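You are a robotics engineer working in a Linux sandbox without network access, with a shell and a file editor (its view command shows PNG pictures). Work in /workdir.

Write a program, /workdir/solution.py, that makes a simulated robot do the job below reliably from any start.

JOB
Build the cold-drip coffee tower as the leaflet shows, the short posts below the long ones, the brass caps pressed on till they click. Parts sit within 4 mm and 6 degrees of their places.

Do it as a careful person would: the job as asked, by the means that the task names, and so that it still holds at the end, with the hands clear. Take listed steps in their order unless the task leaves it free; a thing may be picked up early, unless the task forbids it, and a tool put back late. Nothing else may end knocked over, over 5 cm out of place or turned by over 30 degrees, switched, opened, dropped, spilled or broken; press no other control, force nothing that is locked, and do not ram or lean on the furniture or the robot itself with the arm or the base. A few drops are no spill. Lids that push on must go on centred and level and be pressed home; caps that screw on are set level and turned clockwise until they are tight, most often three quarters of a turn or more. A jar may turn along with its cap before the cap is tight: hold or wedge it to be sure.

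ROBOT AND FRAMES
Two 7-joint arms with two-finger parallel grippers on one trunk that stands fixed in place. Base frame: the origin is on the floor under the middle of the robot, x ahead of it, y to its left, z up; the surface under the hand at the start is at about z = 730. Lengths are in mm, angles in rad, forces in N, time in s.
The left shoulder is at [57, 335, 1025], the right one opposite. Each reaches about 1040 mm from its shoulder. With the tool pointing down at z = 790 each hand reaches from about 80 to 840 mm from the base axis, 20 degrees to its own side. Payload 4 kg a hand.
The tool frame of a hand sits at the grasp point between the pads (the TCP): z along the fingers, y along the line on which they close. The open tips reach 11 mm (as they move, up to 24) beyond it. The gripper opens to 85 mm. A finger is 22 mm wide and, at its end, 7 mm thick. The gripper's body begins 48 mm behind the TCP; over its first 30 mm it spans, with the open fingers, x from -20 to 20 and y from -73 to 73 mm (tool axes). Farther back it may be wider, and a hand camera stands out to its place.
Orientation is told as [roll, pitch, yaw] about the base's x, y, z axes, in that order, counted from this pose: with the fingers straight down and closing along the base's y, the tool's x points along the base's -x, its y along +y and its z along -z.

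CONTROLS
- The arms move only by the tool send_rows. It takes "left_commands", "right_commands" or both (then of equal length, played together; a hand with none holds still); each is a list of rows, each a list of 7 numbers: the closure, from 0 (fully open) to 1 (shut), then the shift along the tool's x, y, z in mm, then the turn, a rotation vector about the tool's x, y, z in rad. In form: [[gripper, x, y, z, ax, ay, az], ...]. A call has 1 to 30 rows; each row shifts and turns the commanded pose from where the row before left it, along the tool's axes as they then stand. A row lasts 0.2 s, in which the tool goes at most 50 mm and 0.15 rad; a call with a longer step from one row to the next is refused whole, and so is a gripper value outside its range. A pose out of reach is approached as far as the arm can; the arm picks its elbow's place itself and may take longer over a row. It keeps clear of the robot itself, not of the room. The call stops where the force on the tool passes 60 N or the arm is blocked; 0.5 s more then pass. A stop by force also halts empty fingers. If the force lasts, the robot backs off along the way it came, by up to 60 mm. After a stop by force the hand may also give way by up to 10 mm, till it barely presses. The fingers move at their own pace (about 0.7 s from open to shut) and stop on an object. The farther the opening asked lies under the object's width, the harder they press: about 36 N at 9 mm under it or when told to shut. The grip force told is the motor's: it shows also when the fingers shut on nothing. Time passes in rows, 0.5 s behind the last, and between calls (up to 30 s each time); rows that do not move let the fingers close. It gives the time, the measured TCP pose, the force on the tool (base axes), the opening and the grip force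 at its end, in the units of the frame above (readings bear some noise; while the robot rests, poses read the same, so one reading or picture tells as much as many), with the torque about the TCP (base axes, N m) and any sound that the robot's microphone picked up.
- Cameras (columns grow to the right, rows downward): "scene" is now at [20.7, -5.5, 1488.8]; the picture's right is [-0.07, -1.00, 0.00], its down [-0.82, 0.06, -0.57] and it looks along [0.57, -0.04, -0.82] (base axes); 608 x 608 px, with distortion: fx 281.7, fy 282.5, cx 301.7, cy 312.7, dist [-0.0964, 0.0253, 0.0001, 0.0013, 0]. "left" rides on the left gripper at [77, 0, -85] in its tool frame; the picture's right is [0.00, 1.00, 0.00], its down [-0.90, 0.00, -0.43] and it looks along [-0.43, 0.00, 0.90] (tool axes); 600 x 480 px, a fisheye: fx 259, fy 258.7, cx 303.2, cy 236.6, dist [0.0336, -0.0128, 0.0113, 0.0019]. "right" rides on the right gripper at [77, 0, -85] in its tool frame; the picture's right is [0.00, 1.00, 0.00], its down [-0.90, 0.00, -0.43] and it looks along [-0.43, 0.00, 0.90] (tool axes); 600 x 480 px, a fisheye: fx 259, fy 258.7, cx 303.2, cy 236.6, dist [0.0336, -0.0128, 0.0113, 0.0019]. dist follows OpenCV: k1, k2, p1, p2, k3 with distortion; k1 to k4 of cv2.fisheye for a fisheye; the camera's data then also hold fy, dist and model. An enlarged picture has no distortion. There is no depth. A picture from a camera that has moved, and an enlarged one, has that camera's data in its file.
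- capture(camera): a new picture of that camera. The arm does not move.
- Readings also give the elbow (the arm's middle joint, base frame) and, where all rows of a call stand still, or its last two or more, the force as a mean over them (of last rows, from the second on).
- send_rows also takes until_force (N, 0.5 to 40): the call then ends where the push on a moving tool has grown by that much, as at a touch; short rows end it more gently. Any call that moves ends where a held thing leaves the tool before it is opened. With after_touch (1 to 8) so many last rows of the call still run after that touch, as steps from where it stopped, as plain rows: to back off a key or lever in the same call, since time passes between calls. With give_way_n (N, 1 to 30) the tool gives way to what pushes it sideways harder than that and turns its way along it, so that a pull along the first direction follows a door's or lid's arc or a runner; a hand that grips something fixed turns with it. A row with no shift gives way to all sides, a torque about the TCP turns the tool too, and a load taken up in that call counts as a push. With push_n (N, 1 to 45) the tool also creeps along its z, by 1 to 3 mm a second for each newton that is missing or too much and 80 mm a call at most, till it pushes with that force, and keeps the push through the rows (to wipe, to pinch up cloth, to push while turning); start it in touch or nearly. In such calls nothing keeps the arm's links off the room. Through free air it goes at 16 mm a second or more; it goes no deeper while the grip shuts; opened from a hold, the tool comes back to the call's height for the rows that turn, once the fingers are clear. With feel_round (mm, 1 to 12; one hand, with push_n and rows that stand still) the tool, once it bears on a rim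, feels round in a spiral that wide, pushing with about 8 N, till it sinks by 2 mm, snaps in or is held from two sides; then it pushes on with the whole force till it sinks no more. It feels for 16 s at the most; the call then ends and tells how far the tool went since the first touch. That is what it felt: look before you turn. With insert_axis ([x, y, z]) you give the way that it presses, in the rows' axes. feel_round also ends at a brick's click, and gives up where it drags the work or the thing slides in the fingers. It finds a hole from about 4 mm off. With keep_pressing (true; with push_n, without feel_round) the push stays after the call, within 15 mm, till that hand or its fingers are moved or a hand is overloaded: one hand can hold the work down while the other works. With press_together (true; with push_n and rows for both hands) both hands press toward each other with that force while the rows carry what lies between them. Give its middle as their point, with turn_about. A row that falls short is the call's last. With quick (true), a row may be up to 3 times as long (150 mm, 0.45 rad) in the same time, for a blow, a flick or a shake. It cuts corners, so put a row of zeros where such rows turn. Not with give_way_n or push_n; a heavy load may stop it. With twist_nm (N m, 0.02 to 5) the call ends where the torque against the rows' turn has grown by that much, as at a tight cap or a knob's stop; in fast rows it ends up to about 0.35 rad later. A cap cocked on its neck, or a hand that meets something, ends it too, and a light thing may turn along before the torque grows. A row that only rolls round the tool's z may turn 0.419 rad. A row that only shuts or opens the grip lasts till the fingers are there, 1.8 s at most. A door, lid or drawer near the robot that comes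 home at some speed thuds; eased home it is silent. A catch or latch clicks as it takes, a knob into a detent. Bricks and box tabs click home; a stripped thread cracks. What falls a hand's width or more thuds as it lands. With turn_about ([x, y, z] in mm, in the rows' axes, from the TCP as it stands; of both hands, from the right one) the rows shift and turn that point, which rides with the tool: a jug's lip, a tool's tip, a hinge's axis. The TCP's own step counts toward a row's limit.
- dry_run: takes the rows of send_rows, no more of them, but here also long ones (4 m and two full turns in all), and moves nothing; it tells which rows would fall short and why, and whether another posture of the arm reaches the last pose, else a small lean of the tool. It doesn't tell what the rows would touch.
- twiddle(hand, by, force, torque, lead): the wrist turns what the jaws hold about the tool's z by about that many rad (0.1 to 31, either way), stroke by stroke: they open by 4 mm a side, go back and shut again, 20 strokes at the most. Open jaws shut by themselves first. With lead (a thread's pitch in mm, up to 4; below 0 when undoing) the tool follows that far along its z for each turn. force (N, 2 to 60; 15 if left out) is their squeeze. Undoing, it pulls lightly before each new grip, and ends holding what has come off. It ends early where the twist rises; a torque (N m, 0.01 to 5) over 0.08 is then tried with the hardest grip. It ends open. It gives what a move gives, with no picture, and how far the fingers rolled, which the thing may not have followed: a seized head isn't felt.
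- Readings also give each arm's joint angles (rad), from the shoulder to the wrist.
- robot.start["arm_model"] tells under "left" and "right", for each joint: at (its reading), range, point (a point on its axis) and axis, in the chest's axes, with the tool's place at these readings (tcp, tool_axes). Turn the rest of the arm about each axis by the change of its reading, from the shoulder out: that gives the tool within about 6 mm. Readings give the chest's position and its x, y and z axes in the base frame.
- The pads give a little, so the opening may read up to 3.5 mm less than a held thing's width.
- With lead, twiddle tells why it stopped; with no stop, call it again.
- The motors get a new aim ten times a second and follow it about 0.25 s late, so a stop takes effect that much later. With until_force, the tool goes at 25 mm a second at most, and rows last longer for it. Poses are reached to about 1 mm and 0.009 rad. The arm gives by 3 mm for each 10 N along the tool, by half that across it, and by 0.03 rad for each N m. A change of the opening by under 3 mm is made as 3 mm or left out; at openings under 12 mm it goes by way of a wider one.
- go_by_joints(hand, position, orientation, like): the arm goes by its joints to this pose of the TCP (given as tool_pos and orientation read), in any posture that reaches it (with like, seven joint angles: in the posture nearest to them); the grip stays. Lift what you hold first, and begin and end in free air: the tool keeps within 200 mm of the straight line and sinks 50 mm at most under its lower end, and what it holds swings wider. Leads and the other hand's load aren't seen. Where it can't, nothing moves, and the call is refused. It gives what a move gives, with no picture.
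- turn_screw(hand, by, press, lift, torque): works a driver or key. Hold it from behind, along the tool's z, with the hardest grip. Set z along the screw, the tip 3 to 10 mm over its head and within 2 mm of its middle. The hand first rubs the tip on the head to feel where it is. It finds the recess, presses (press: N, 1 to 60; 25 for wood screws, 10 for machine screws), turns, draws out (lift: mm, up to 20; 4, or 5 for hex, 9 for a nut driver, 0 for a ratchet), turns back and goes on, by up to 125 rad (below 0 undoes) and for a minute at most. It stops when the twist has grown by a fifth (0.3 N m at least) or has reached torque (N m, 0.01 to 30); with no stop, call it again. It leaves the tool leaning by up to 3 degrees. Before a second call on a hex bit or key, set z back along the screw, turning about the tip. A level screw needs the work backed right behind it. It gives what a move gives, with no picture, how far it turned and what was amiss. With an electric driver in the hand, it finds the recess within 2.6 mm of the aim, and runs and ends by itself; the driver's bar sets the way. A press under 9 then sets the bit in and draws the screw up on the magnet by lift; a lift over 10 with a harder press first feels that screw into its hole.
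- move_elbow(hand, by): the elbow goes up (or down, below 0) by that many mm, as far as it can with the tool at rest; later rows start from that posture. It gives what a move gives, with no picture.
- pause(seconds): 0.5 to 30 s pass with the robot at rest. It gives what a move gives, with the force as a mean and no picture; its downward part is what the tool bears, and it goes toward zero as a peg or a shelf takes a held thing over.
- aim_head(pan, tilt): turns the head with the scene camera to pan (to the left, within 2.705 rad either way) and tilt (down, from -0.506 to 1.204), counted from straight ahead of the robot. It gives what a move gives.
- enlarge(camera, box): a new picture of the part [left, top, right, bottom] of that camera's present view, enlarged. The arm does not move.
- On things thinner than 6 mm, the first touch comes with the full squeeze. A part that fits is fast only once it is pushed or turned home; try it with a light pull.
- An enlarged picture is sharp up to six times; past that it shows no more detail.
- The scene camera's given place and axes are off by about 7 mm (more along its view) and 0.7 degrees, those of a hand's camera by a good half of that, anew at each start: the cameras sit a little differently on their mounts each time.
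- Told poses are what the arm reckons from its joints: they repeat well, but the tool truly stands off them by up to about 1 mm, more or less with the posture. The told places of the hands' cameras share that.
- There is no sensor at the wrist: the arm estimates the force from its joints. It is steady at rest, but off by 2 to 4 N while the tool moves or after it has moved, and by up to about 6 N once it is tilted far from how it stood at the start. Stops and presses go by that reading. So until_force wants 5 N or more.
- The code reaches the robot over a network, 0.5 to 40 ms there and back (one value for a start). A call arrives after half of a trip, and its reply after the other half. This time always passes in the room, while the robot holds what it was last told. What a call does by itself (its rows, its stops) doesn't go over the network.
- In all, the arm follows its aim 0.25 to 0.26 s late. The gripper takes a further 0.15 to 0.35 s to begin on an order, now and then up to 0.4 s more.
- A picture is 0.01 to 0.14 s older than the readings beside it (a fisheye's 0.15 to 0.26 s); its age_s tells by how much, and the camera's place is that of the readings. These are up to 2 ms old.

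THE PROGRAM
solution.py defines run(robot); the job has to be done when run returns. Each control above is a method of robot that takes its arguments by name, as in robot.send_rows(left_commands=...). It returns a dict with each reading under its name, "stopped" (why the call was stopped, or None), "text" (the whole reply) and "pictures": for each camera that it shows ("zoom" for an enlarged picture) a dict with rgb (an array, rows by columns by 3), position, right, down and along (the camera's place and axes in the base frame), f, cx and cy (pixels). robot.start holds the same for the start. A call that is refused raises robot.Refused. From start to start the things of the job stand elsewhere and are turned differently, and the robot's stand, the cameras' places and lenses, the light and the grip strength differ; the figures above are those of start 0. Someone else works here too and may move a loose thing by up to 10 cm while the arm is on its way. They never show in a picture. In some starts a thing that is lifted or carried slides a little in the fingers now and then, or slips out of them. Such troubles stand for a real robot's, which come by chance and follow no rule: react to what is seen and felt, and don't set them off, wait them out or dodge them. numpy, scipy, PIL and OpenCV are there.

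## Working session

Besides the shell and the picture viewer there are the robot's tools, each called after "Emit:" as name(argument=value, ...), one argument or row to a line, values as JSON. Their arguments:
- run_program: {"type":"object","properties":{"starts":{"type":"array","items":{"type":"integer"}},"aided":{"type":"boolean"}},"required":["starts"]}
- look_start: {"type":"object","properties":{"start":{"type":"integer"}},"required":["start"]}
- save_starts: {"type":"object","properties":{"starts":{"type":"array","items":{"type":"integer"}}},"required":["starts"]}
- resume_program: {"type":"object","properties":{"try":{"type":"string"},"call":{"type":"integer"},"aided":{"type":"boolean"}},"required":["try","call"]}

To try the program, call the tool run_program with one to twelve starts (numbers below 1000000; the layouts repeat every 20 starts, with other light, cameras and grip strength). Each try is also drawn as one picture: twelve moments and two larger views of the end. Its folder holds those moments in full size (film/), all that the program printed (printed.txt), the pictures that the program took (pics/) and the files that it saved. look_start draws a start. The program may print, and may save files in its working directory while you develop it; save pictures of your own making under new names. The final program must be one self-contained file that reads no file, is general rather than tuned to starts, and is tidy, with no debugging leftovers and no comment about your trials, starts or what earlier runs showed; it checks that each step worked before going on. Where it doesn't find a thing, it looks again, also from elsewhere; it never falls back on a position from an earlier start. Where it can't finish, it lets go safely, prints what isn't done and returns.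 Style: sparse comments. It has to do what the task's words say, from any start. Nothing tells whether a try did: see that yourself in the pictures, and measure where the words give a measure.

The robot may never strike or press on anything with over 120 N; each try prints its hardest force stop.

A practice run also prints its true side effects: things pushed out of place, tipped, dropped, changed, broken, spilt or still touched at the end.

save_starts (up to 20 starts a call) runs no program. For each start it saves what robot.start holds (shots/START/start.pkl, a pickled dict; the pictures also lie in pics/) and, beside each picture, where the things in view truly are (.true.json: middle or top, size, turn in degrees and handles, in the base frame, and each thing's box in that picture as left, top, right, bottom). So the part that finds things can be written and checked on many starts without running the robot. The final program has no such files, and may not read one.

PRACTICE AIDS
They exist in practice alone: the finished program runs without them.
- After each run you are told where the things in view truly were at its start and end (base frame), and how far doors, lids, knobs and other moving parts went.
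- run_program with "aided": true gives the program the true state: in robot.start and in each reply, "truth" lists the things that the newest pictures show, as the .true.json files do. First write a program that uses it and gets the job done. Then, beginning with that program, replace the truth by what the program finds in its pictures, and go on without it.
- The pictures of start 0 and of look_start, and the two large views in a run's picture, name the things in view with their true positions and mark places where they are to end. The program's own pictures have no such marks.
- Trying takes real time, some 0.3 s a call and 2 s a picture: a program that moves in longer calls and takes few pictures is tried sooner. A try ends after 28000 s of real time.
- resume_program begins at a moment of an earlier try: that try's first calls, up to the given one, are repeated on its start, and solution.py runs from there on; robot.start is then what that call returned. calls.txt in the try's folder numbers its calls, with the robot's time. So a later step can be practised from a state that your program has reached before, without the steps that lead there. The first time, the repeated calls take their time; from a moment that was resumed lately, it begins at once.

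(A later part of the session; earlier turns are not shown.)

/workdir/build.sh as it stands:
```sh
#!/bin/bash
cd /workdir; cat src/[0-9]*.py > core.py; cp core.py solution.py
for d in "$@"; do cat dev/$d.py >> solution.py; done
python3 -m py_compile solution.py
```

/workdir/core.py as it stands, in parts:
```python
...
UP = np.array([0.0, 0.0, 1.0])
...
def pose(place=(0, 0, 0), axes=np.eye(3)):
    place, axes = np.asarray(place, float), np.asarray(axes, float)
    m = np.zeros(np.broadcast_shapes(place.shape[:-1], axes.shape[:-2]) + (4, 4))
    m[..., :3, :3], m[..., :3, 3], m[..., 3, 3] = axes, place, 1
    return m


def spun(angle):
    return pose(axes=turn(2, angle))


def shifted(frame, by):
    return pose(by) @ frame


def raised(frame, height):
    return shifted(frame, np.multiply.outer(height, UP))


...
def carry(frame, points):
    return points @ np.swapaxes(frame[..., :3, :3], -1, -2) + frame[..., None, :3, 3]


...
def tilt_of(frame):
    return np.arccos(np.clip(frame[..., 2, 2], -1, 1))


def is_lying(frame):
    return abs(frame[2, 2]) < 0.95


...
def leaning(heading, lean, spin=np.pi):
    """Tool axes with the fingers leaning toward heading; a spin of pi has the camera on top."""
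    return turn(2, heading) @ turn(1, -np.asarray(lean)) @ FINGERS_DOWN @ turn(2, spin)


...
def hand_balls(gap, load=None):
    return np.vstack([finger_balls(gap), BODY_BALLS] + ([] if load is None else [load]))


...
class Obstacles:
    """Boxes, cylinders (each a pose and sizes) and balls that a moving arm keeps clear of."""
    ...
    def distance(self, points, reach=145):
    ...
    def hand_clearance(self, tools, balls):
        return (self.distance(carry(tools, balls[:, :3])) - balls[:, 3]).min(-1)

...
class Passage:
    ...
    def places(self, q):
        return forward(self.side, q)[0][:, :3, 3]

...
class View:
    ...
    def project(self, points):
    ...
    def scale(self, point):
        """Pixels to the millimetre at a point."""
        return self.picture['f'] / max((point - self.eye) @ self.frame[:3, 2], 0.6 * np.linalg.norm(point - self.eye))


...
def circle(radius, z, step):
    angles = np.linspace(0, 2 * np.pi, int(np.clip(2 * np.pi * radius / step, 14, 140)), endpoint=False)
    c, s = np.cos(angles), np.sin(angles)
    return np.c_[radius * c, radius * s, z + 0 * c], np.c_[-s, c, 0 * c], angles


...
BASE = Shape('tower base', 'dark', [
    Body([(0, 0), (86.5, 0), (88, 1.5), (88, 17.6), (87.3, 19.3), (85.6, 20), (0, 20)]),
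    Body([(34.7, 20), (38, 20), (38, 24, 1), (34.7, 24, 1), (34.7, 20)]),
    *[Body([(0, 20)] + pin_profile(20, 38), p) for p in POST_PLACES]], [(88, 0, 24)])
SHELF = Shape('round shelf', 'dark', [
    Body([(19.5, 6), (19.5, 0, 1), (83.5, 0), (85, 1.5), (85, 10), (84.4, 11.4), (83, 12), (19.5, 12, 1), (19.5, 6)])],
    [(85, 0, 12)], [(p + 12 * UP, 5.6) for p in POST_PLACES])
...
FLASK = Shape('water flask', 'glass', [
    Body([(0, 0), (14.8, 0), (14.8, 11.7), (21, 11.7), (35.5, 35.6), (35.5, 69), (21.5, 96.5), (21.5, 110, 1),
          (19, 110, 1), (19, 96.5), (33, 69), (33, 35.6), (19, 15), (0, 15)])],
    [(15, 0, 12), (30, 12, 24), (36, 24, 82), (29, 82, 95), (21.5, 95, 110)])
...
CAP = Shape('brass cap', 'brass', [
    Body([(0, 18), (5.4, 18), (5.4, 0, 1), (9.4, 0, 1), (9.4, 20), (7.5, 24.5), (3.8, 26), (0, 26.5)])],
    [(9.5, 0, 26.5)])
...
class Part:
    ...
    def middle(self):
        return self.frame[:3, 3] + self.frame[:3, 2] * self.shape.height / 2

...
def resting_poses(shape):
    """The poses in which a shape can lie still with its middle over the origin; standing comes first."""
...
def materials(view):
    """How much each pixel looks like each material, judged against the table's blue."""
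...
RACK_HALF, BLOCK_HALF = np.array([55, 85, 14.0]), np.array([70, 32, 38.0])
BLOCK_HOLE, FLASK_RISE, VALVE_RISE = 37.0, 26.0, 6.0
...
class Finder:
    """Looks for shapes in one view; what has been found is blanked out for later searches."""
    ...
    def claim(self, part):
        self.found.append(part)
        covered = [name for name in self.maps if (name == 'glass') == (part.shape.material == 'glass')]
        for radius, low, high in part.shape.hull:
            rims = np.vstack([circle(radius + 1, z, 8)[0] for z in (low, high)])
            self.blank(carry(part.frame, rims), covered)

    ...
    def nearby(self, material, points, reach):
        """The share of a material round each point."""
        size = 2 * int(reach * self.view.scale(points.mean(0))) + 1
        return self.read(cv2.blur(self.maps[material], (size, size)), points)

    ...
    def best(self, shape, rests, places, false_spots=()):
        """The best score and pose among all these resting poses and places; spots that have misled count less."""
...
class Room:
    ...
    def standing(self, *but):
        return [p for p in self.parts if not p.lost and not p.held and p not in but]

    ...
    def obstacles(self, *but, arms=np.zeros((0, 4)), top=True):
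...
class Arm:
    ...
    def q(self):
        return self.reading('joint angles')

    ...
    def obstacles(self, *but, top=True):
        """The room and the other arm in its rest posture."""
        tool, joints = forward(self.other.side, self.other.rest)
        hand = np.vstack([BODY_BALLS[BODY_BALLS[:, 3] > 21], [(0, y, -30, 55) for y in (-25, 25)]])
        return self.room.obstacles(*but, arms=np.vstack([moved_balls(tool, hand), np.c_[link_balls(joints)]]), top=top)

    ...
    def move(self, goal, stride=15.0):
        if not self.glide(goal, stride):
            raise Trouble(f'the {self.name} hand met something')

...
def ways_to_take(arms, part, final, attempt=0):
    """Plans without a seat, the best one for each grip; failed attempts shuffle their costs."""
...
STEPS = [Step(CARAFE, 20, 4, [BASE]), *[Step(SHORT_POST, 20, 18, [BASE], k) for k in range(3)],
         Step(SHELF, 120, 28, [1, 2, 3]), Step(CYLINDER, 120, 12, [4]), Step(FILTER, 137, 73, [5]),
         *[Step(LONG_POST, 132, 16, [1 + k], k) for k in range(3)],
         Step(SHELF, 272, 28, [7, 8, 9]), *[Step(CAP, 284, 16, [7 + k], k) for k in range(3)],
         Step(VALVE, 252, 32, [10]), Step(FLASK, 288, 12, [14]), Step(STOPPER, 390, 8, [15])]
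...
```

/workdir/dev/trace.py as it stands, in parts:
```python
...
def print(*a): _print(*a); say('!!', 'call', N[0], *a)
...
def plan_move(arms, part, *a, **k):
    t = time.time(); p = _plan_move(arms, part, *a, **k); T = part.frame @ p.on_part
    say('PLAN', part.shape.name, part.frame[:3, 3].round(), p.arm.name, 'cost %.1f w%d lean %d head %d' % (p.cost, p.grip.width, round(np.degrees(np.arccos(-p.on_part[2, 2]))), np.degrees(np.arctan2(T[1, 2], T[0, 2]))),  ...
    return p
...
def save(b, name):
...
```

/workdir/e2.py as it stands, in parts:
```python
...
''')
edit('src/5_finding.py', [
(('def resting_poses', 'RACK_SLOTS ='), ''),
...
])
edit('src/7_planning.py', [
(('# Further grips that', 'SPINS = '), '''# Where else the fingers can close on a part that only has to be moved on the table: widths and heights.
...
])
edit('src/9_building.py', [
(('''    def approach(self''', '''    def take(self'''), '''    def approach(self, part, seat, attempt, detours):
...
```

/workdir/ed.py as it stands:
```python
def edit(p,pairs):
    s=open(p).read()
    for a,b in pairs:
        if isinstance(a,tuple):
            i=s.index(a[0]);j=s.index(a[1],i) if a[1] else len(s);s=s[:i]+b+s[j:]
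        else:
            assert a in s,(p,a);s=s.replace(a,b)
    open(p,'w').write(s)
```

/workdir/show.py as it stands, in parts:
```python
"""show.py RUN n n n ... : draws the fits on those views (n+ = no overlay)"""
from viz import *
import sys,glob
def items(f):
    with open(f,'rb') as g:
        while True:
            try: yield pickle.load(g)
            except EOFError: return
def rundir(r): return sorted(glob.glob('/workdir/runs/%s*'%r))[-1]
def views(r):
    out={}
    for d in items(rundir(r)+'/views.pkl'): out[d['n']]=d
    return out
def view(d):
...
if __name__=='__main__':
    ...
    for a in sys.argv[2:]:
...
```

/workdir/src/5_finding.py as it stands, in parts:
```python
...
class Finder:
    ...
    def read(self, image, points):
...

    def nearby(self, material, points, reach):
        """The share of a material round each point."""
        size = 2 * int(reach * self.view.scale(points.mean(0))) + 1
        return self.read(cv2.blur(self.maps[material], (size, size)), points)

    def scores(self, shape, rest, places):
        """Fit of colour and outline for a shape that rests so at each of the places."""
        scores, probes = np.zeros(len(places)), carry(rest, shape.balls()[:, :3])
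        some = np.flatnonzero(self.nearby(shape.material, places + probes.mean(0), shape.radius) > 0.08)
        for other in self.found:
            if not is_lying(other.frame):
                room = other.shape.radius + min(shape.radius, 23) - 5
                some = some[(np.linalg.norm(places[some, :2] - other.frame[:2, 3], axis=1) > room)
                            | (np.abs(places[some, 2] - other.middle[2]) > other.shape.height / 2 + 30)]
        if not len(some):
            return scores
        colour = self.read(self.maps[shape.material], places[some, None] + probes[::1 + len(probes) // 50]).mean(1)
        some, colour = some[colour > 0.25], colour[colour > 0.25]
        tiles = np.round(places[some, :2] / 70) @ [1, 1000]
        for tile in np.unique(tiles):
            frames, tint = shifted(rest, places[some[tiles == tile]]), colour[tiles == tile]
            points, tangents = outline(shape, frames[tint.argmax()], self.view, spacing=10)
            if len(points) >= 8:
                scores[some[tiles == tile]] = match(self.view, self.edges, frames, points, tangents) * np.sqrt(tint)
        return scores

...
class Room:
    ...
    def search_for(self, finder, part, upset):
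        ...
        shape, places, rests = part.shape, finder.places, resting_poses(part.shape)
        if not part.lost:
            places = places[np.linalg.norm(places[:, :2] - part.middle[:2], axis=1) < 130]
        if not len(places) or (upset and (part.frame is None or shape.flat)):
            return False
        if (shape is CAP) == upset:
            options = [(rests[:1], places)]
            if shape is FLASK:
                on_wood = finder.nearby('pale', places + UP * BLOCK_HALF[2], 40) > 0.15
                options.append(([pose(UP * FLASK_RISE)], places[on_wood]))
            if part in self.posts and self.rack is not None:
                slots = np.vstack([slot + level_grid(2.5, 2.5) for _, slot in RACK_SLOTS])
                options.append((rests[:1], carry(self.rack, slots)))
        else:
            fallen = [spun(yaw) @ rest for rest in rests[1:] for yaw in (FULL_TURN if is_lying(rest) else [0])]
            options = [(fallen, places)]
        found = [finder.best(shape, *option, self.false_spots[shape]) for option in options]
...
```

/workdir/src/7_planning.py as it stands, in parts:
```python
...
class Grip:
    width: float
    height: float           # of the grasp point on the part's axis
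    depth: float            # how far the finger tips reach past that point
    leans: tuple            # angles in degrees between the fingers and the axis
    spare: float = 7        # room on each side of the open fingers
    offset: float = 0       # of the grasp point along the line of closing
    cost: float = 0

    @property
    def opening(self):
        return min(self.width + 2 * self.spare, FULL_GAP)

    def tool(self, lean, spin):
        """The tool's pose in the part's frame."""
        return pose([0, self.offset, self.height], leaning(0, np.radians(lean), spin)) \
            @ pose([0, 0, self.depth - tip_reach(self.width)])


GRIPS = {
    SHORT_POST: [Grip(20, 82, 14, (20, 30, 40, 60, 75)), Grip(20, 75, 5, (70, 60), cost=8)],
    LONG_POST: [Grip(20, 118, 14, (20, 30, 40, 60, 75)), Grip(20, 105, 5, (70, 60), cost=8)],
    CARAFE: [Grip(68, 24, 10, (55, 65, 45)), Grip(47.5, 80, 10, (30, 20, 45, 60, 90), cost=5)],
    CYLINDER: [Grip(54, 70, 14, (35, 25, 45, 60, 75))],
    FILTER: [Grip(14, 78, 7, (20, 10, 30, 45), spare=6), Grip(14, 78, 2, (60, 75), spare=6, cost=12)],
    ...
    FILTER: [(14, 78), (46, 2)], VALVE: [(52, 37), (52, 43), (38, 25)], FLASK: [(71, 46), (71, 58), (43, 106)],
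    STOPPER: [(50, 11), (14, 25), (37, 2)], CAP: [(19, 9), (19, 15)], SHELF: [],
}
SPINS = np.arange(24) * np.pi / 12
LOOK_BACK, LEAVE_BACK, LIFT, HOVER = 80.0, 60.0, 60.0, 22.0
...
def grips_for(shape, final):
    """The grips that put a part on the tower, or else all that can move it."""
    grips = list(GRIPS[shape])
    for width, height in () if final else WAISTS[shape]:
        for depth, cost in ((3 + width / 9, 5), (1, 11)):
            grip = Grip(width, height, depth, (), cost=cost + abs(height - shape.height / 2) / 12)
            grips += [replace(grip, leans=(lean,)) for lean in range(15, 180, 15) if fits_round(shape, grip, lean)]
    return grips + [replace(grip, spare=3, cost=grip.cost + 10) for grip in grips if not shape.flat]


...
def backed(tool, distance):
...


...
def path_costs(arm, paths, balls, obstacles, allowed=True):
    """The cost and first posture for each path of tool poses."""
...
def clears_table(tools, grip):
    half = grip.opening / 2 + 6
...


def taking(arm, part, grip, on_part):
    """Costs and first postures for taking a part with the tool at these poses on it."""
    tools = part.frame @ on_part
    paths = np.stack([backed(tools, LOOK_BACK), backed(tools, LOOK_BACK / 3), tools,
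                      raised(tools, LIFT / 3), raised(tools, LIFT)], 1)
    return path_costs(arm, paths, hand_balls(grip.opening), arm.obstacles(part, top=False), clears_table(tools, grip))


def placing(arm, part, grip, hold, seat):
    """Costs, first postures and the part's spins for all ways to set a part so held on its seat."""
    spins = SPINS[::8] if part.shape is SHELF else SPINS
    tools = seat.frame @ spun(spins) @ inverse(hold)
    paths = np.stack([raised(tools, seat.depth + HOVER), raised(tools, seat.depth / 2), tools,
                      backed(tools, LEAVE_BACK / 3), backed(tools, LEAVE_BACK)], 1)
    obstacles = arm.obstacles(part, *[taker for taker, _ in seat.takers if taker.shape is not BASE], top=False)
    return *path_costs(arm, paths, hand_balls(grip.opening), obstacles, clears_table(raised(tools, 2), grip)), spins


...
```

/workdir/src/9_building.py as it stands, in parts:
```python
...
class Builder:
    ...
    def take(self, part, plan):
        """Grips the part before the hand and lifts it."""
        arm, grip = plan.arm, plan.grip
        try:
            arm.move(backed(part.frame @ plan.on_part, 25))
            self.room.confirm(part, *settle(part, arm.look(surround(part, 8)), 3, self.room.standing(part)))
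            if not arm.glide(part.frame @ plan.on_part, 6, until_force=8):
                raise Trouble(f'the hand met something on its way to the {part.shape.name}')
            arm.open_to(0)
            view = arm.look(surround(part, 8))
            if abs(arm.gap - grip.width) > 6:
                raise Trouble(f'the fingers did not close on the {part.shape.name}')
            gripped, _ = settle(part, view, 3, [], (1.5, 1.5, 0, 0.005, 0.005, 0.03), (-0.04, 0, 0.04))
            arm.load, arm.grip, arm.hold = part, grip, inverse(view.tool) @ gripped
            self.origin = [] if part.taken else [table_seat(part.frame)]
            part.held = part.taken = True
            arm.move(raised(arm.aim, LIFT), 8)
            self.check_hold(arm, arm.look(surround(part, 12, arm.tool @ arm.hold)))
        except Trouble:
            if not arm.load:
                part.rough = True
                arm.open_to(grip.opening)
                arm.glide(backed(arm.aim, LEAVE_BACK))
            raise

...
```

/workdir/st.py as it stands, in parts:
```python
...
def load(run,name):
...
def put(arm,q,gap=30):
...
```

```bash
cd /workdir && cat > t41.py <<'E'
from show import *
import sys
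from st import load
run=sys.argv[1]
V=views(run); ns=[n for n in V if V[n]['arm']=='scene']
b=load(run,'0'); R=b.room
d=V[ns[1]]; d['fix']=b.surveyor.scene_fix; v=view(d)
F=Finder(v,R.table,R.leaflet)
flask=[p for p in R.parts if p.shape is FLASK][0]
for p in R.parts:
    if p is flask: break
    if not p.lost: F.claim(p)
pl=F.places
on=F.nearby('pale', pl+UP*BLOCK_HALF[2],40)
print('table',F.best(FLASK,[pose()],pl)[0],F.best(FLASK,[pose()],pl)[1][:3,3])
s,f=F.best(FLASK,[pose(UP*FLASK_RISE)],pl); print('raised any',s,f[:3,3],'wood',on[np.linalg.norm(pl[:,:2]-f[:2,3],axis=1).argmin()])
s,f2=F.best(FLASK,[pose(UP*FLASK_RISE)],pl[on>0.15]); print('raised wood',s,f2 if f2 is None else f2[:3,3])
c=v.project(f[None,:3,3])[0].astype(int)
im=np.uint8(v.picture['rgb']); M=materials(v)
cr=lambda a:cv2.resize(a[max(c[1]-150,0):c[1]+100,c[0]-150:c[0]+100],None,fx=2,fy=2)
out=np.hstack([cr(im)]+[cr(np.uint8(255*np.dstack([M[k]]*3))) for k in('pale','brass','glass')])
Image.fromarray(out).save('my/a.png')
E
python3 t41.py 028_start94
```

```text
table 0.3454313502040734 [ 737.5 -419.   730. ]
raised any 0.32528796214430833 [ 707.5 -401.5  756. ] wood 0.14020665
raised wood 0.0021777331374961376 [ 690.  -386.5  756. ]
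```

View /workdir/my/a.png

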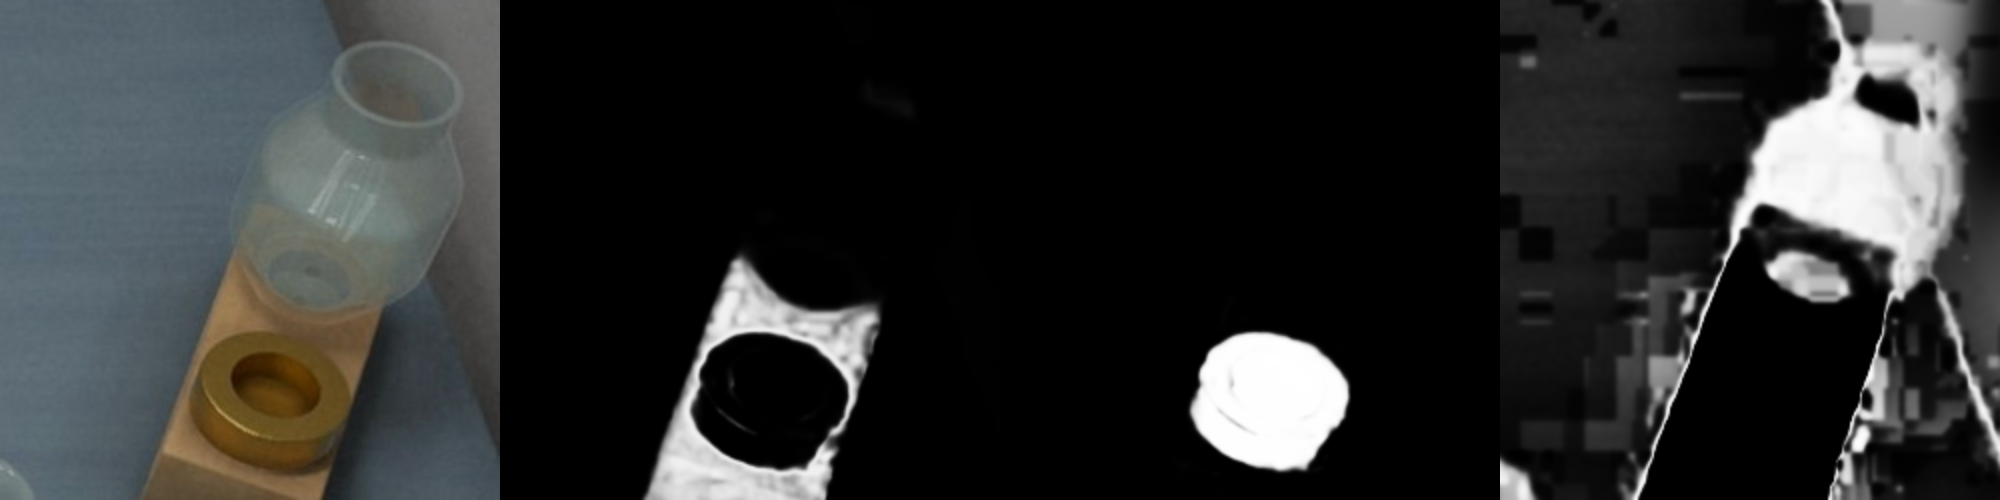

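```bash
cd /workdir && cat > t42.py <<'E'
from show import *
import sys,glob,json
from st import load
for rd in sorted(glob.glob('runs/0[12]*/views.pkl')):
    run=rd.split('/')[1]
    try:
        b=load(run,'0')
    except Exception as e: continue
    R=b.room; sc=[]
    for d in items(rd):
        if d['arm']=='scene': sc.append(d)
        if len(sc)==2: break
    d=sc[1]; d['fix']=b.surveyor.scene_fix; v=view(d)
    k=int(run.split('start')[1])%20
    for f in glob.glob('shots/%d/pics/*.true.json'%k):
        t=json.load(open(f)); th=t['things'] if isinstance(t,dict) else t
        for o in th:
            if o['name']=='water flask': c=np.array(o['centre'])
    F=Finder(v,R.table,None); p=np.array([[c[0],c[1],768.]])
    F.maps['w']=F.wood
    flask=[q for q in R.parts if q.shape is FLASK][0]
    print(run,k,'pale %.2f wood %.2f'%(F.nearby('pale',p,40)[0],F.nearby('w',p,40)[0]),'wood55 %.2f'%F.nearby('w',p,55)[0],flask.middle-c,R.block is not None,flush=True)
E
python3 t42.py 2>&1 | tail -60
```

```text
Traceback (most recent call last):
  File "/workdir/t42.py", line 13, in <module>
    d=sc[1]; d['fix']=b.surveyor.scene_fix; v=view(d)
      ~~^^^
IndexError: list index out of range
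```

```bash
cd /workdir && sed -i 's/^    d=sc\[1\];/    if len(sc)<2: continue\n    d=sc[1];/' t42.py && python3 t42.py 2>&1 | tail -60
```

```text
014_start21 1 pale 0.28 wood 0.29 wood55 0.23 [-6.47 -0.31  0.  ] True
014_start22 2 pale 0.34 wood 0.34 wood55 0.26 [3.5 3.  0. ] True
014_start24 4 pale 0.24 wood 0.33 wood55 0.27 [-0.33 -3.96  0.  ] True
014_start35 15 pale 0.32 wood 0.32 wood55 0.25 [-2.5  1.   0. ] True
015_start23 3 pale 0.32 wood 0.32 wood55 0.24 [-2.5 -0.5  0. ] True
015_start25 5 pale 0.31 wood 0.33 wood55 0.28 [-2.84  0.65  0.  ] True
015_start26 6 pale 0.32 wood 0.32 wood55 0.24 [0.41 1.69 0.  ] True
015_start27 7 pale 0.27 wood 0.34 wood55 0.28 [-0.97  0.06  0.  ] True
016_start23 3 pale 0.32 wood 0.32 wood55 0.24 [-2.5  1.   0. ] True
016_start25 5 pale 0.30 wood 0.32 wood55 0.28 [-4.  1.  0.] True
016_start26 6 pale 0.32 wood 0.32 wood55 0.24 [0. 3. 0.] True
016_start27 7 pale 0.27 wood 0.34 wood55 0.28 [-0.22 -0.    0.  ] True
017_start28 8 pale 0.31 wood 0.33 wood55 0.29 [-3.  0.  0.] True
017_start29 9 pale 0.26 wood 0.34 wood55 0.28 [-1.   2.5  0. ] True
017_start30 10 pale 0.32 wood 0.32 wood55 0.25 [-4.  -1.5  0. ] True
017_start31 11 pale 0.24 wood 0.34 wood55 0.27 [-2.13  0.12  0.  ] True
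018_start32 12 pale 0.29 wood 0.29 wood55 0.24 [-3.  -1.5  0. ] True
018_start33 13 pale 0.28 wood 0.28 wood55 0.21 [-1.  2.  0.] True
018_start34 14 pale 0.16 wood 0.29 wood55 0.24 [ 29.69 -16.51 -26.  ] False
018_start36 16 pale 0.31 wood 0.35 wood55 0.30 [-1. -1.  0.] True
020_start41 1 pale 0.35 wood 0.35 wood55 0.26 [-0.5 -4.   0. ] True
020_start42 2 pale 0.33 wood 0.33 wood55 0.25 [2. 0. 0.] True
020_start43 3 pale 0.30 wood 0.30 wood55 0.23 [-2.5  1.   0. ] True
020_start44 4 pale 0.24 wood 0.33 wood55 0.27 [-1.31 -0.37  0.  ] True
021_start45 5 pale 0.31 wood 0.34 wood55 0.29 [-1.5  1.   0. ] True
021_start46 6 pale 0.32 wood 0.32 wood55 0.24 [0.  1.5 0. ] True
021_start47 7 pale 0.26 wood 0.33 wood55 0.28 [-2.   2.5  0. ] True
021_start48 8 pale 0.31 wood 0.34 wood55 0.30 [1.08 0.27 0.  ] True
021_start49 9 pale 0.29 wood 0.39 wood55 0.32 [1.69 1.18 0.  ] True
021_start50 10 pale 0.33 wood 0.33 wood55 0.25 [-5.  1.  0.] True
021_start51 11 pale 0.25 wood 0.35 wood55 0.28 [-0.5   0.46  0.  ] True
021_start52 12 pale 0.36 wood 0.36 wood55 0.27 [ 5.69 -0.7   0.  ] True
022_start53 13 pale 0.26 wood 0.26 wood55 0.20 [-6.   4.5  0. ] True
022_start54 14 pale 0.16 wood 0.29 wood55 0.24 [-3.27  3.68  0.  ] True
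022_start55 15 pale 0.32 wood 0.32 wood55 0.25 [1. 0. 0.] True
022_start56 16 pale 0.30 wood 0.34 wood55 0.29 [-2.   0.5  0. ] True
022_start57 17 pale 0.27 wood 0.27 wood55 0.24 [-10.74   1.17   0.  ] True
022_start58 18 pale 0.34 wood 0.34 wood55 0.27 [-1.82 -0.41  0.  ] True
022_start59 19 pale 0.26 wood 0.33 wood55 0.27 [-1.5  2.5  0. ] True
022_start60 0 pale 0.30 wood 0.30 wood55 0.23 [-2.   0.5  0. ] True
025_start65 5 pale 0.30 wood 0.33 wood55 0.28 [-1.5  1.   0. ] True
025_start66 6 pale 0.30 wood 0.30 wood55 0.22 [-2.5 -1.   0. ] True
025_start67 7 pale 0.29 wood 0.37 wood55 0.30 [2.83 0.27 0.  ] True
025_start68 8 pale 0.30 wood 0.32 wood55 0.29 [-2.94 -0.05  0.  ] True
025_start69 9 pale 0.28 wood 0.36 wood55 0.29 [-1.  0.  0.] True
025_start70 10 pale 0.35 wood 0.35 wood55 0.27 [ 1.05 -0.1   0.  ] True
025_start71 11 pale 0.23 wood 0.33 wood55 0.26 [-2.5  1.   0. ] True
025_start72 12 pale 0.34 wood 0.34 wood55 0.25 [ 3.5 -1.   0. ] True
028_start101 1 pale 0.31 wood 0.31 wood55 0.24 [-2.5  1.5  0. ] True
028_start73 13 pale 0.28 wood 0.28 wood55 0.20 [-1.  2.  0.] True
028_start74 14 pale 0.16 wood 0.31 wood55 0.25 [2.5 0.  0. ] True
028_start75 15 pale 0.32 wood 0.32 wood55 0.24 [ 1.  -1.5  0. ] True
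028_start76 16 pale 0.31 wood 0.36 wood55 0.31 [ 0.5 -1.   0. ] True
028_start77 17 pale 0.28 wood 0.31 wood55 0.26 [-1.5 -0.5  0. ] True
028_start78 18 pale 0.34 wood 0.34 wood55 0.27 [-1.5  0.   0. ] True
028_start79 19 pale 0.27 wood 0.35 wood55 0.28 [1.98 0.13 0.  ] True
028_start80 0 pale 0.32 wood 0.32 wood55 0.25 [ 0.5 -3.5  0. ] True
028_start88 8 pale 0.31 wood 0.34 wood55 0.30 [-3.  0.  0.] True
028_start94 14 pale 0.16 wood 0.31 wood55 0.25 [ 30. -19. -26.] False
028_start97 17 pale 0.29 wood 0.32 wood55 0.27 [-1.77 -1.45  0.  ] True
```

```bash
cd /workdir && cp -r src old/src9 && python3 - <<'E'
from ed import edit
edit('src/5_finding.py',[
('''    def nearby(self, material, points, reach):
        """The share of a material round each point."""
        size = 2 * int(reach * self.view.scale(points.mean(0))) + 1
        return self.read(cv2.blur(self.maps[material], (size, size)), points)
''','''    def nearby(self, image, points, reach):
        """The mean of an image round each point."""
        size = 2 * int(reach * self.view.scale(points.mean(0))) + 1
        return self.read(cv2.blur(image, (size, size)), points)
'''),
('''        some = np.flatnonzero(self.nearby(shape.material, places + probes.mean(0), shape.radius) > 0.08)
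''','''        material = self.maps[shape.material]
        some = np.flatnonzero(self.nearby(material, places + probes.mean(0), shape.radius) > 0.08)
'''),
('colour = self.read(self.maps[shape.material], places[some, None]','colour = self.read(material, places[some, None]'),
("finder.nearby('pale', places + UP * BLOCK_HALF[2], 40) > 0.15","finder.nearby(finder.wood, places + UP * BLOCK_HALF[2], 40) > 0.12"),
])
E
./build.sh trace; grep -n "nearby" src/*.py; sed -n 200,478p src/4_shapes.py
```

```text
src/5_finding.py:118:    def nearby(self, image, points, reach):
src/5_finding.py:127:        some = np.flatnonzero(self.nearby(material, places + probes.mean(0), shape.radius) > 0.08)
src/5_finding.py:305:                on_wood = finder.nearby(finder.wood, places + UP * BLOCK_HALF[2], 40) > 0.12

RAY_STEPS = np.r_[0.8, 1.5, 2.5, np.arange(4, 30, 2), np.arange(30, 200, 4)]


def hidden(points, eye, parts):
    """Which points the opaque ones among the parts hide from the eye."""
    rays, covered = unit(eye - points), np.zeros(len(points), bool)
    for part in parts:
        if part.shape.material != 'glass':
            middle, size = part.middle - points, part.shape.size
            near = np.linalg.norm(np.cross(middle, rays), axis=1) < size
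            begin = np.maximum((middle * rays).sum(1) - size, 0)[near, None]
            along = np.minimum(begin + RAY_STEPS, np.linalg.norm(eye - points[near], axis=1)[:, None])
            local = carry(inverse(part.frame), points[near, None] + along[..., None] * rays[near, None])
            for body in part.shape.bodies:
                covered[near] |= body.contains(local).any(1)
    return covered


def silhouette(shape, eye, step):
    """The edge points and tangents that a shape shows to an eye, all in its own frame."""
    points, tangents = shape.edges(eye, np.clip(step, 0.7, 8))
    foreshortened = np.cumsum(np.linalg.norm(np.cross(tangents, unit(eye - points)), axis=1))
    keep = np.diff(np.round(foreshortened), prepend=0) > 0
    keep[keep] = ~hidden(points[keep], eye, [Part(shape, pose())])
    return points[keep], tangents[keep]


def outline(shape, frame, view, others=(), spacing=7):
    """The part of a shape's silhouette that a view shows, in the shape's own frame."""
    step = spacing / view.scale(Part(shape, frame).middle)
    points, tangents = silhouette(shape, carry(inverse(frame), view.eye[None])[0], step)
    world = carry(frame, points)
    keep = view.shows(view.project(world), 6) & in_sight(view.eye, world, view.balls)
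    keep[keep] = ~hidden(world[keep], view.eye, others)
    return points[keep], tangents[keep]


def in_picture(view, frame, points, tangents):
    """Pixel places and unit normals of edge points."""
    pixels = view.project(carry(frame, points))
    along = unit(view.project(carry(frame, points + 0.1 * tangents)) - pixels)
    return pixels, along[..., ::-1] * [1, -1]


def edge_field(view, sharp, spread, floor=5):
    """Edge directions as doubled angles, weighted by how far they stand above the grain."""
    image = cv2.GaussianBlur(view.image, (0, 0), sharp)
    gx, gy = cv2.Sobel(image, cv2.CV_32F, 1, 0), cv2.Sobel(image, cv2.CV_32F, 0, 1)
    power = (gx * gx + gy * gy).sum(2)
    doubled = np.dstack([(gx * gx - gy * gy).sum(2), 2 * (gx * gy).sum(2)])
    doubled /= (power + floor * np.median(power[view.picture['rgb'].max(2) > 45]) + 1e-3)[..., None]
    return cv2.GaussianBlur(doubled, (0, 0), spread)


def match(view, field_, frames, points, tangents):
    """How well the outline lies on the picture's edges, for each of many poses."""
    scores = []
    for some in np.array_split(frames, len(frames) // 2000 + 1):
        pixels, n = in_picture(view, some, points, tangents)
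        c, s = np.moveaxis(sample(field_, pixels), -1, 0)
        agree = c * (n[..., 0] ** 2 - n[..., 1] ** 2) + 2 * s * n[..., 0] * n[..., 1]
        scores.append((agree * view.shows(pixels)).mean(1))
    return np.concatenate(scores)


def nearest_edges(view, pixels, normals, reach):
    """For each point the offset along its normal of the likeliest edge, and how clear that is."""
    offsets = np.arange(-reach - 1.5, reach + 1.6, 0.5)
    line = pixels[:, None] + offsets[:, None] * normals[:, None]
    beside = normals[:, None, ::-1] * [1, -1]
    colours = sum(sample(view.image, line + k * beside) for k in (-3, -1.5, 0, 1.5, 3)) / 5
    slope = np.linalg.norm(colours[:, 4:] - colours[:, :-4], axis=2)
    offsets = offsets[2:-2]
    peak = (slope[:, 1:-1] >= slope[:, :-2]) & (slope[:, 1:-1] > slope[:, 2:])
    worth = peak * np.sqrt(slope[:, 1:-1]) * np.exp(-(offsets[1:-1] / reach) ** 2)
    k, rows = worth.argmax(1) + 1, np.arange(len(pixels))
    a, b, c = slope[rows, k - 1], slope[rows, k], slope[rows, k + 1]
    found = offsets[k] + 0.25 * np.clip((a - c) / np.minimum(a - 2 * b + c, -1e-6), -1, 1)
    return found, peak.any(1) * b ** 2 / (b ** 2 + (2.5 * view.grain) ** 2)


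def rate(shape, frame, views, others=()):
    """How well a pose's outline fits close views: near 0 where there is nothing, 1 at best."""
    total, length = 0.0, 1e-6
    for view in views:
        points, tangents = outline(shape, frame, view, others)
        if len(points) >= 8:
            scale = view.scale(carry(frame, points).mean(0))
            edges = edge_field(view, np.clip(0.25 * scale, 0.7, 2.5), 0.5)
            total += match(view, edges, frame[None], points, tangents)[0] * len(points) / scale
            length += len(points) / scale
    return total / length


def refine(shape, frame, views, sigmas, pivot=None, others=()):
    """Moves a pose onto the pictures' edges, by shifts and turns of the given sizes in pivot's frame, and rates it."""
    pivot = frame if pivot is None else pivot
    local, sigmas = inverse(pivot) @ frame, np.asarray(sigmas, float)
    free, step = np.flatnonzero(sigmas), np.zeros(6)
    for reach in (2.5, 1.8, 1.2, 0.8, 0.6, 0.5):
        trials, rows = np.array([pivot @ nudge(step + 0.01 * sigmas * np.eye(6)[k]) @ local for k in free]), []
        for view in views:
            points, tangents = outline(shape, frame, view, others)
            if len(points) >= 8:
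                pixels, normals = in_picture(view, frame, points, tangents)
                scale = view.scale(carry(frame, points).mean(0))
                misses, clear = nearest_edges(view, pixels, normals, max(reach * scale, 1.5))
                slack = np.full(len(points), max(0.4 * reach * scale, 0.5))
                slopes = ((view.project(carry(trials, points)) - pixels) * normals).sum(-1).T / 0.01
                rows.append(np.c_[misses, clear / (1 + 0.15 * scale) ** 2, slack, slopes])
        if not rows:
            return frame, 0.0
        rows, change = np.vstack(rows), np.zeros(len(free))
        (misses, trust, slack), slopes = rows[:, :3].T, rows[:, 3:]
        for _ in range(6):
            weights = trust / (1 + ((misses - slopes @ change) / slack) ** 2)
            change = np.linalg.solve(slopes.T * weights @ slopes + np.eye(len(free)),
                                     slopes.T * weights @ misses - step[free] / sigmas[free])
        step[free] += change * sigmas[free]
        frame = pivot @ nudge(step) @ local
    return frame, rate(shape, frame, views, others)


def search(shape, frames, shifts, view, step, others=(), count=3):
    """The distinct poses whose outlines fit best, among all the frames moved by all the shifts."""
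    scale = view.scale(frames[0][:3, 3])
    edges, found = edge_field(view, np.clip(0.3 * scale, 0.7, 2), max(0.45 * step * scale, 0.5)), []
    for frame in frames:
        points, tangents = outline(shape, frame, view, others, spacing=12)
        if len(points) >= 8:
            trials = shifted(frame, shifts)
            scores = match(view, edges, trials, points, tangents) * len(points) / (len(points) + 8)
            found += [(scores[k], trials[k]) for k in np.argsort(-scores)[:40]]
    marks, chosen = np.array([[0, 0, 0], [0, 0, shape.height], [shape.radius / 2, 0, 0]]), []
    for _, frame in sorted(found, key=lambda f: -f[0]):
        if len(chosen) < count and all(np.abs(carry(frame - other, marks)).max() > 1.6 * step for other in chosen):
            chosen.append(frame)
    return chosen or [frames[0]]


def best_fit(fits):
    return max(fits, key=lambda f: f[1])


def level_grid(reach, step):
    x, y = np.meshgrid(*[np.arange(-reach, reach + 1e-6, step)] * 2)
    return np.stack([x, y, 0 * x], -1)[np.hypot(x, y) <= reach + 1e-6]


def settle(part, view, reach, others, sigmas=(2, 2, 0, 0, 0, 0.05), turns=(0,)):
    """The pose of a resting part in a close view, within reach of its frame, and how well it fits."""
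    shape, step = part.shape, 1.0 if reach < 6 else 1.5
    depths = np.outer(np.arange(-sigmas[2], sigmas[2] + 1) * 4, unit(part.middle - view.eye))
    frames = shifted(part.turned(np.array(turns))[:, None], depths).reshape(-1, 4, 4)
    sigmas = np.multiply(sigmas, [1, 1, 1, 1, 1, is_lying(part.frame) or shape.flat])
    return best_fit(refine(shape, frame, [view], sigmas, pose(Part(shape, frame).middle), others)
                    for frame in search(shape, frames, level_grid(reach, step), view, step, others))


def shows_bore(view, frame):
    """Whether a cap's dark bore is seen where this pose has its open end."""
    rings = (view.project(carry(frame, circle(radius, 0, 1)[0])) for radius in (3, 7.5))
    bore, rim = (np.median(sample(view.image, ring[None])[..., 1]) for ring in rings)
    return rim > 1.4 * bore


def match_posts(shape, frame, view, reach, others):
    """A plate's pose, turned so that its three post places fit the view."""
    frames = frame @ spun(np.arange(-THIRD / 2, THIRD / 2, 0.03))
    return search(shape, frames, level_grid(reach, 1.5), view, 1.5, others)[0]


def locate(part, view, reach, others, sigmas=(2, 2, 0, 0, 0, 0.05)):
    """Like settle, for a part that may be turned any way."""
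    shape, turns = part.shape, np.arange(0, 2 * np.pi, 0.16) if is_lying(part.frame) else (0,)
    frame, fit = settle(part, view, reach, others, sigmas, turns)
    if shape.flat:
        frame = match_posts(shape, frame, view, 1.5, others)
        return refine(shape, frame, [view], sigmas, pose(frame[:3, 3]), others)
    if shape is CAP and is_lying(frame):
        other_way = settle(Part(CAP, frame), view, 6, others, sigmas, np.pi + np.array([-0.1, 0, 0.1]))
        facing, averted = sorted([(frame, fit), other_way], key=lambda f: f[0][:3, 2] @ (view.eye - frame[:3, 3]))
        return facing if facing[1] > averted[1] - 0.15 or shows_bore(view, facing[0]) else averted
    return frame, fit


# ---------------------------------------------------------------- fitting a shape in any attitude

POLAR_STEP = np.radians(6)


def attitude(shape, middles, axes):
    """Poses with these middles and axes; their x axes point downward."""
    turns = turn(2, np.arctan2(axes[..., 1], axes[..., 0])) @ turn(1, np.arccos(np.clip(axes[..., 2], -1, 1)))
    return pose(middles - axes * shape.height / 2, turns)


class Matcher:
    """Scores a shape in any attitude near a place, on those edges of a view that other parts do not explain."""

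    def __init__(self, shape, place, view, others):
        self.shape, self.view, self.scale = shape, view, view.scale(place)
        eyes = turn(1, np.arange(31) * POLAR_STEP)[:, :, 2] * np.linalg.norm(view.eye - place) + UP * shape.height / 2
        self.outlines = [silhouette(shape, eye, shape.size / 7) for eye in eyes]
        free = np.ones(view.image.shape[:2], np.uint8)
        for other in others:
            for pixel in view.project(carry(other.frame, outline(other.shape, other.frame, view, others, 4)[0])):
                cv2.circle(free, tuple(np.int32(pixel)), int(self.scale + 3), 0, -1)
        self.edges = edge_field(view, np.clip(0.3 * self.scale, 0.7, 2), 0.5, floor=15) * free[..., None]

    def scores(self, middles, axes, spread):
        edges, scores = cv2.GaussianBlur(self.edges, (0, 0), spread * self.scale), np.zeros(len(middles))
        sight = unit(self.view.eye - middles)
        cosine = np.clip((sight * axes).sum(1, keepdims=True), -1, 1)
        across = unit(sight - cosine * axes)
        frames = pose(middles - axes * self.shape.height / 2, np.stack([across, np.cross(axes, across), axes], -1))
        kinds = np.round(np.arccos(cosine[:, 0]) / POLAR_STEP).astype(int)
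        for k in np.unique(kinds):
            scores[kinds == k] = match(self.view, edges, frames[kinds == k], *self.outlines[k])
        return scores


def first_guesses(part, rng, count=30000):
    """Middles and axes round a part's: near its own attitude, in any, and at rest."""
    shape, spread = part.shape, 8 + part.shape.size / 8
    rests = np.array(resting_poses(shape))
    rests = spun(rng.uniform(0, 2 * np.pi, count)) @ rests[rng.integers(len(rests), size=count)]
    middles = part.middle + rng.normal(0, spread, (2 * count, 3))
    middles[count:, 2] = shape.lowest(part.frame) + rests[:, 2, 3] + rests[:, 2, 2] * shape.height / 2
    axes = unit(rng.normal(size=(count, 3)) + rng.choice([-5, 0, 0, 0, 5], (count, 1)) * part.frame[:3, 2])
    return middles, np.vstack([axes, rests[:, :3, 2]])


def likely_poses(part, views, others, obstacles):
    """Distinct poses near a part's own, bred by how well they fit all the views."""
    shape, size, rng = part.shape, part.shape.size, np.random.default_rng(0)
    matchers = [Matcher(shape, part.middle, view, others) for view in views]
    spine = np.outer([0.2, 0.5, 0.8], UP * shape.height)
    middles, axes = first_guesses(part, rng)
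    for spread in np.array([3, 2.5, 2, 1.5, 1.1, 0.8, 0.6]) * (0.6 + size / 100):
        frames = attitude(shape, middles, axes)
        room = obstacles.distance(carry(frames, spine), 10).min(1)
        free = np.minimum(shape.lowest(frames) - TABLE_Z + 2, room) > -spread
        middles, axes = middles[free], axes[free]
        order = np.argsort(-sum(np.sqrt(np.maximum(m.scores(middles, axes, spread), 0) + 0.02) for m in matchers))
        cells = np.round(np.c_[middles, axes * size][order] / (3 * spread + 3))
        best = order[np.sort(np.unique(cells, axis=0, return_index=True)[1])[:150]]
        parents, jitter = (middles[best], axes[best]), np.tile(np.r_[0, np.full(69, spread)], len(best))[:, None]
        middles = np.repeat(parents[0], 70, 0) + 1.2 * jitter * rng.normal(size=(len(jitter), 3))
        axes = unit(np.repeat(parents[1], 70, 0) + 1.6 * jitter / size * rng.normal(size=(len(jitter), 3)))
    chosen = []
    for middle, axis in zip(*parents):
        distinct = all(np.linalg.norm(middle - m) + size * np.linalg.norm(axis - a) > 10 for m, a in chosen)
        if distinct and len(chosen) < 5:
            chosen.append((middle, axis))
    return [attitude(shape, middle, axis) for middle, axis in chosen + [(m, -a) for m, a in chosen[:2]]]


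def pin_down(part, views, others, obstacles):
    """The pose of a part that may lie in any attitude, from views of several sides, and how well it fits."""
    shape = replace(part.shape, holes=[])

    def polish(frame):
        return refine(shape, frame, views, (3, 3, 3, 0.05, 0.05, 0), frame @ pose(UP * shape.height / 2), others)

    guesses = [part.frame] + likely_poses(Part(shape, part.frame), views, others, obstacles)
    frame, fit = best_fit(polish(polish(frame)[0]) for frame in guesses)
    middle, axis = Part(shape, frame).middle, frame[:3, 2]
    if shape.flat and axis @ (unit(views[0].eye - middle) + UP) < 0:
        axis = -axis
    frame = attitude(shape, middle, axis)
    for rest in resting_poses(shape):
        if abs(tilt_of(rest) - tilt_of(frame)) < 0.045:
            frame = attitude(shape, middle, turn(2, np.arctan2(axis[1], axis[0])) @ rest[:3, 2])
    over_table = shape.lowest(frame) - TABLE_Z
    return raised(frame, -over_table if over_table < 2 else 0), fit
```

```bash
cd /workdir && cat > t43.py <<'E'
"""cornered statistics: t43.py seed count"""
from st import *
import sys,time
seed,count=int(sys.argv[1]),int(sys.argv[2]); only=sys.argv[3:] 
cv2.setNumThreads(1)
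runs=['028_start%d'%k for k in (73,74,75,77,78,79,80,88,97,101)]
steps=[0,1,3,5,6,6,7,9,11,12,13,13,13,14,14,15,16,16]
for i in range(count):
    rng=np.random.default_rng([seed,i])
    run=runs[rng.integers(len(runs))]; k=steps[rng.integers(len(steps))]
    b=load(run,str(k)); shape=STEPS[k].shape
    if only and shape.name.split()[-1] not in only: continue
    for arm in b.arms: put(arm,arm.rest)
    part=[p for p in b.room.parts if p.shape is shape and not p.built][0]; part.taken=True; part.lost=False
    ob=b.room.obstacles(part,top=False); rests=resting_poses(shape); frame,(deep,wide)=b.room.table
    pts=np.vstack([circle(r,z,5)[0] for r,z in shape.bodies[0].corners if r>0])
    while True:
        rest=rests[0] if rng.random()<0.1 or len(rests)==1 else rests[1+rng.integers(len(rests)-1)]
        spot=carry(frame,np.array([[rng.uniform(-deep+15,60),rng.uniform(-wide+10,wide-15),0]]))[0]
        f=shifted(spun(rng.uniform(0,2*np.pi))@rest,spot)
        gap=ob.distance(carry(f,pts)).min()
        if 0<gap<40 and (gap<6 or rng.random()<0.2): break
    part.frame=f
    near={p.shape.name:Obstacles(cylinders=[(p.frame,*c) for c in p.shape.hull]).distance(carry(f,pts)).min() for p in b.room.standing(part)}
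    for n,bx in zip(['wall','wall','back','sofa','robot'],ob.boxes): near[n]=min(near.get(n,999),Obstacles([bx]).distance(carry(f,pts)).min())
    for n,bx in (('leaflet',b.room.leaflet),('rack',(b.room.rack,RACK_HALF)),('block',(b.room.block,BLOCK_HALF))): near[n]=Obstacles([bx]).distance(carry(f,pts)).min()
    t=time.time(); ok=bool(ways_to_take(b.arms,part,False))
    if not ok:
        loose=[p for p in b.room.standing(part) if p.shape is not BASE and not p.built and np.linalg.norm(p.middle-part.middle)<110+p.shape.size]
        for p in loose[:4]:
            p.lost=True; ok=ok or (bool(ways_to_take(b.arms,part,False)) and 'aside'); p.lost=False
    print(i,run,k,shape.name.replace(' ','_'),min(near,key=near.get).replace(' ','_'),'gap %.0f'%gap,'tilt %.0f'%np.degrees(tilt_of(f)),part.middle[:2].round(),'%.0fs'%(time.time()-t),ok,flush=True)
E
(timeout 560 python3 t43.py 1 150 > my/c1.txt 2>&1 &) ; timeout 560 python3 t43.py 2 150 > my/c2.txt 2>&1; cat my/c1.txt my/c2.txt | awk '{n[$4]++; if($NF=="False") f[$4]++; m[$5]++; if($NF=="False") g[$5]++} END{for(k in n) print k,f[k]+0,"/",n[k]; print ""; for(k in m) print k,g[k]+0,"/",m[k]}'
```

```text
flask_stopper 1 / 22
glass_cylinder 0 / 20
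glass_carafe 0 / 16
water_flask 0 / 18
long_post 2 / 29
brass_cap 32 / 97
coffee_filter 2 / 41
drip_valve 1 / 31
short_post 2 / 26

flask_stopper 0 / 16
sofa 0 / 16
long_post 0 / 1
block 9 / 33
water_flask 0 / 4
brass_cap 0 / 8
tower_base 17 / 74
coffee_filter 0 / 2
drip_valve 0 / 10
round_shelf 0 / 8
leaflet 5 / 23
wall 5 / 28
rack 4 / 77
```

```bash
cd /workdir && python3 - <<'E'
from ed import edit
edit('src/7_planning.py',[
('''    offset: float = 0       # of the grasp point along the line of closing
    cost: float = 0
''','''    offset: float = 0       # of the grasp point to the side of the axis
    cost: float = 0
    twist: float = 0        # about the fingers; a quarter turn has them close on the part's ends
'''),
('''leaning(0, np.radians(lean), spin)) \\''','''leaning(0, np.radians(lean), spin + self.twist)) \\'''),
("CAP: [(19, 9), (19, 15)], SHELF: [],\n}","CAP: [(19, h) for h in (2, 9, 15, 21)], SHELF: [],\n}\nEND_GRIPS = {CAP: [Grip(26.5, 13.2, depth, (90,), offset=offset, cost=10 + abs(offset), twist=np.pi / 2)\n                   for depth in (5, 2.5) for offset in (0, -6, 6)]}"),
('''    grips = list(GRIPS[shape])
''','''    grips = GRIPS[shape] + ([] if final else END_GRIPS.get(shape, []))
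'''),
(('def taking(','def placing('),'''def lifted(arm, part, grip, tools):
    """Where the hand takes a part first: straight up, or back as well if it lies under something."""
    way_up = np.stack([raised(tools, LIFT / 3), raised(tools, LIFT)])
    if not is_lying(part.frame):
        return way_up[1]
    room = arm.obstacles(part, top=False).hand_clearance(way_up, hand_balls(grip.opening)).min(0)
    return np.where(room[..., None, None] > 3, way_up[1], raised(backed(tools, LIFT), 12))


def taking(arm, part, grip, on_part):
    """Costs and first postures for taking a part with the tool at these poses on it."""
    tools = part.frame @ on_part
    out = lifted(arm, part, grip, tools)
    paths = np.stack([backed(tools, LOOK_BACK), backed(tools, LOOK_BACK / 3), tools, (2 * tools + out) / 3, out], 1)
    return path_costs(arm, paths, hand_balls(grip.opening), arm.obstacles(part, top=False), clears_table(tools, grip))


'''),
])
edit('src/9_building.py',[("arm.move(raised(arm.aim, LIFT), 8)","arm.move(lifted(arm, part, grip, arm.aim), 8)")])
E
cat ed.py; grep -n "def placing" -B3 -A3 src/7_planning.py; ./build.sh trace
(timeout 560 python3 t43.py 1 150 cap > my/d1.txt 2>&1 &) ; timeout 560 python3 t43.py 2 150 cap > my/d2.txt 2>&1; sleep 20; cat my/d1.txt my/d2.txt | wc -l; grep -h False my/d1.txt my/d2.txt
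```

```text
def edit(p,pairs):
    s=open(p).read()
    for a,b in pairs:
        if isinstance(a,tuple):
            i=s.index(a[0]);j=s.index(a[1],i) if a[1] else len(s);s=s[:i]+b+s[j:]
        else:
            assert a in s,(p,a);s=s.replace(a,b)
    open(p,'w').write(s)
139-    return path_costs(arm, paths, hand_balls(grip.opening), arm.obstacles(part, top=False), clears_table(tools, grip))
140-
141-
142:def placing(arm, part, grip, hold, seat):
143-    """Costs, first postures and the part's spins for all ways to set a part so held on its seat."""
144-    spins = SPINS[::8] if part.shape is SHELF else SPINS
145-    tools = seat.frame @ spun(spins) @ inverse(hold)
Still running in the background as job /tmp/bash_jobs.1000/613867cef8e7 (pid 6110).
```

```bash
cd /workdir && sleep 20; cat my/d1.txt my/d2.txt | wc -l; grep -h False my/d1.txt my/d2.txt; tail -3 my/d1.txt
```

```text
68
19 028_start74 11 brass_cap block gap 2 tilt 90 [ 726. -449.] 32s False
35 028_start75 12 brass_cap block gap 0 tilt 90 [ 669. -409.] 35s False
52 028_start88 12 brass_cap tower_base gap 1 tilt 90 [594.   9.] 16s False
71 028_start73 11 brass_cap tower_base gap 4 tilt 90 [727. -76.] 15s False
77 028_start74 13 brass_cap wall gap 5 tilt 90 [ 578. -459.] 52s False
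84 028_start79 11 brass_cap tower_base gap 1 tilt 90 [688.  97.] 15s False
9 028_start101 12 brass_cap block gap 4 tilt 90 [ 631. -459.] 36s False
17 028_start73 13 brass_cap leaflet gap 19 tilt 90 [821. -11.] 14s False
23 028_start88 11 brass_cap leaflet gap 5 tilt 90 [675.  -3.] 12s False
58 028_start97 13 brass_cap block gap 5 tilt 90 [ 419. -442.] 49s False
69 028_start97 13 brass_cap wall gap 0 tilt 90 [ 442. -466.] 36s False
75 028_start74 13 brass_cap leaflet gap 7 tilt 90 [827.  93.] 12s False
79 028_start97 12 brass_cap block gap 1 tilt 0 [ 487. -445.] 11s False
81 028_start77 13 brass_cap tower_base gap 0 tilt 90 [685.  48.] 14s False
87 028_start88 13 brass_cap wall gap 5 tilt 90 [ 307. -463.] 23s False
112 028_start88 13 brass_cap tower_base gap 3 tilt 90 [568.  76.] 17s False
84 028_start79 11 brass_cap tower_base gap 1 tilt 90 [688.  97.] 15s False
85 028_start97 13 brass_cap rack gap 34 tilt 90 [479. 331.] 13s True
86 028_start79 13 brass_cap rack gap 2 tilt 90 [516. 212.] 14s True
```

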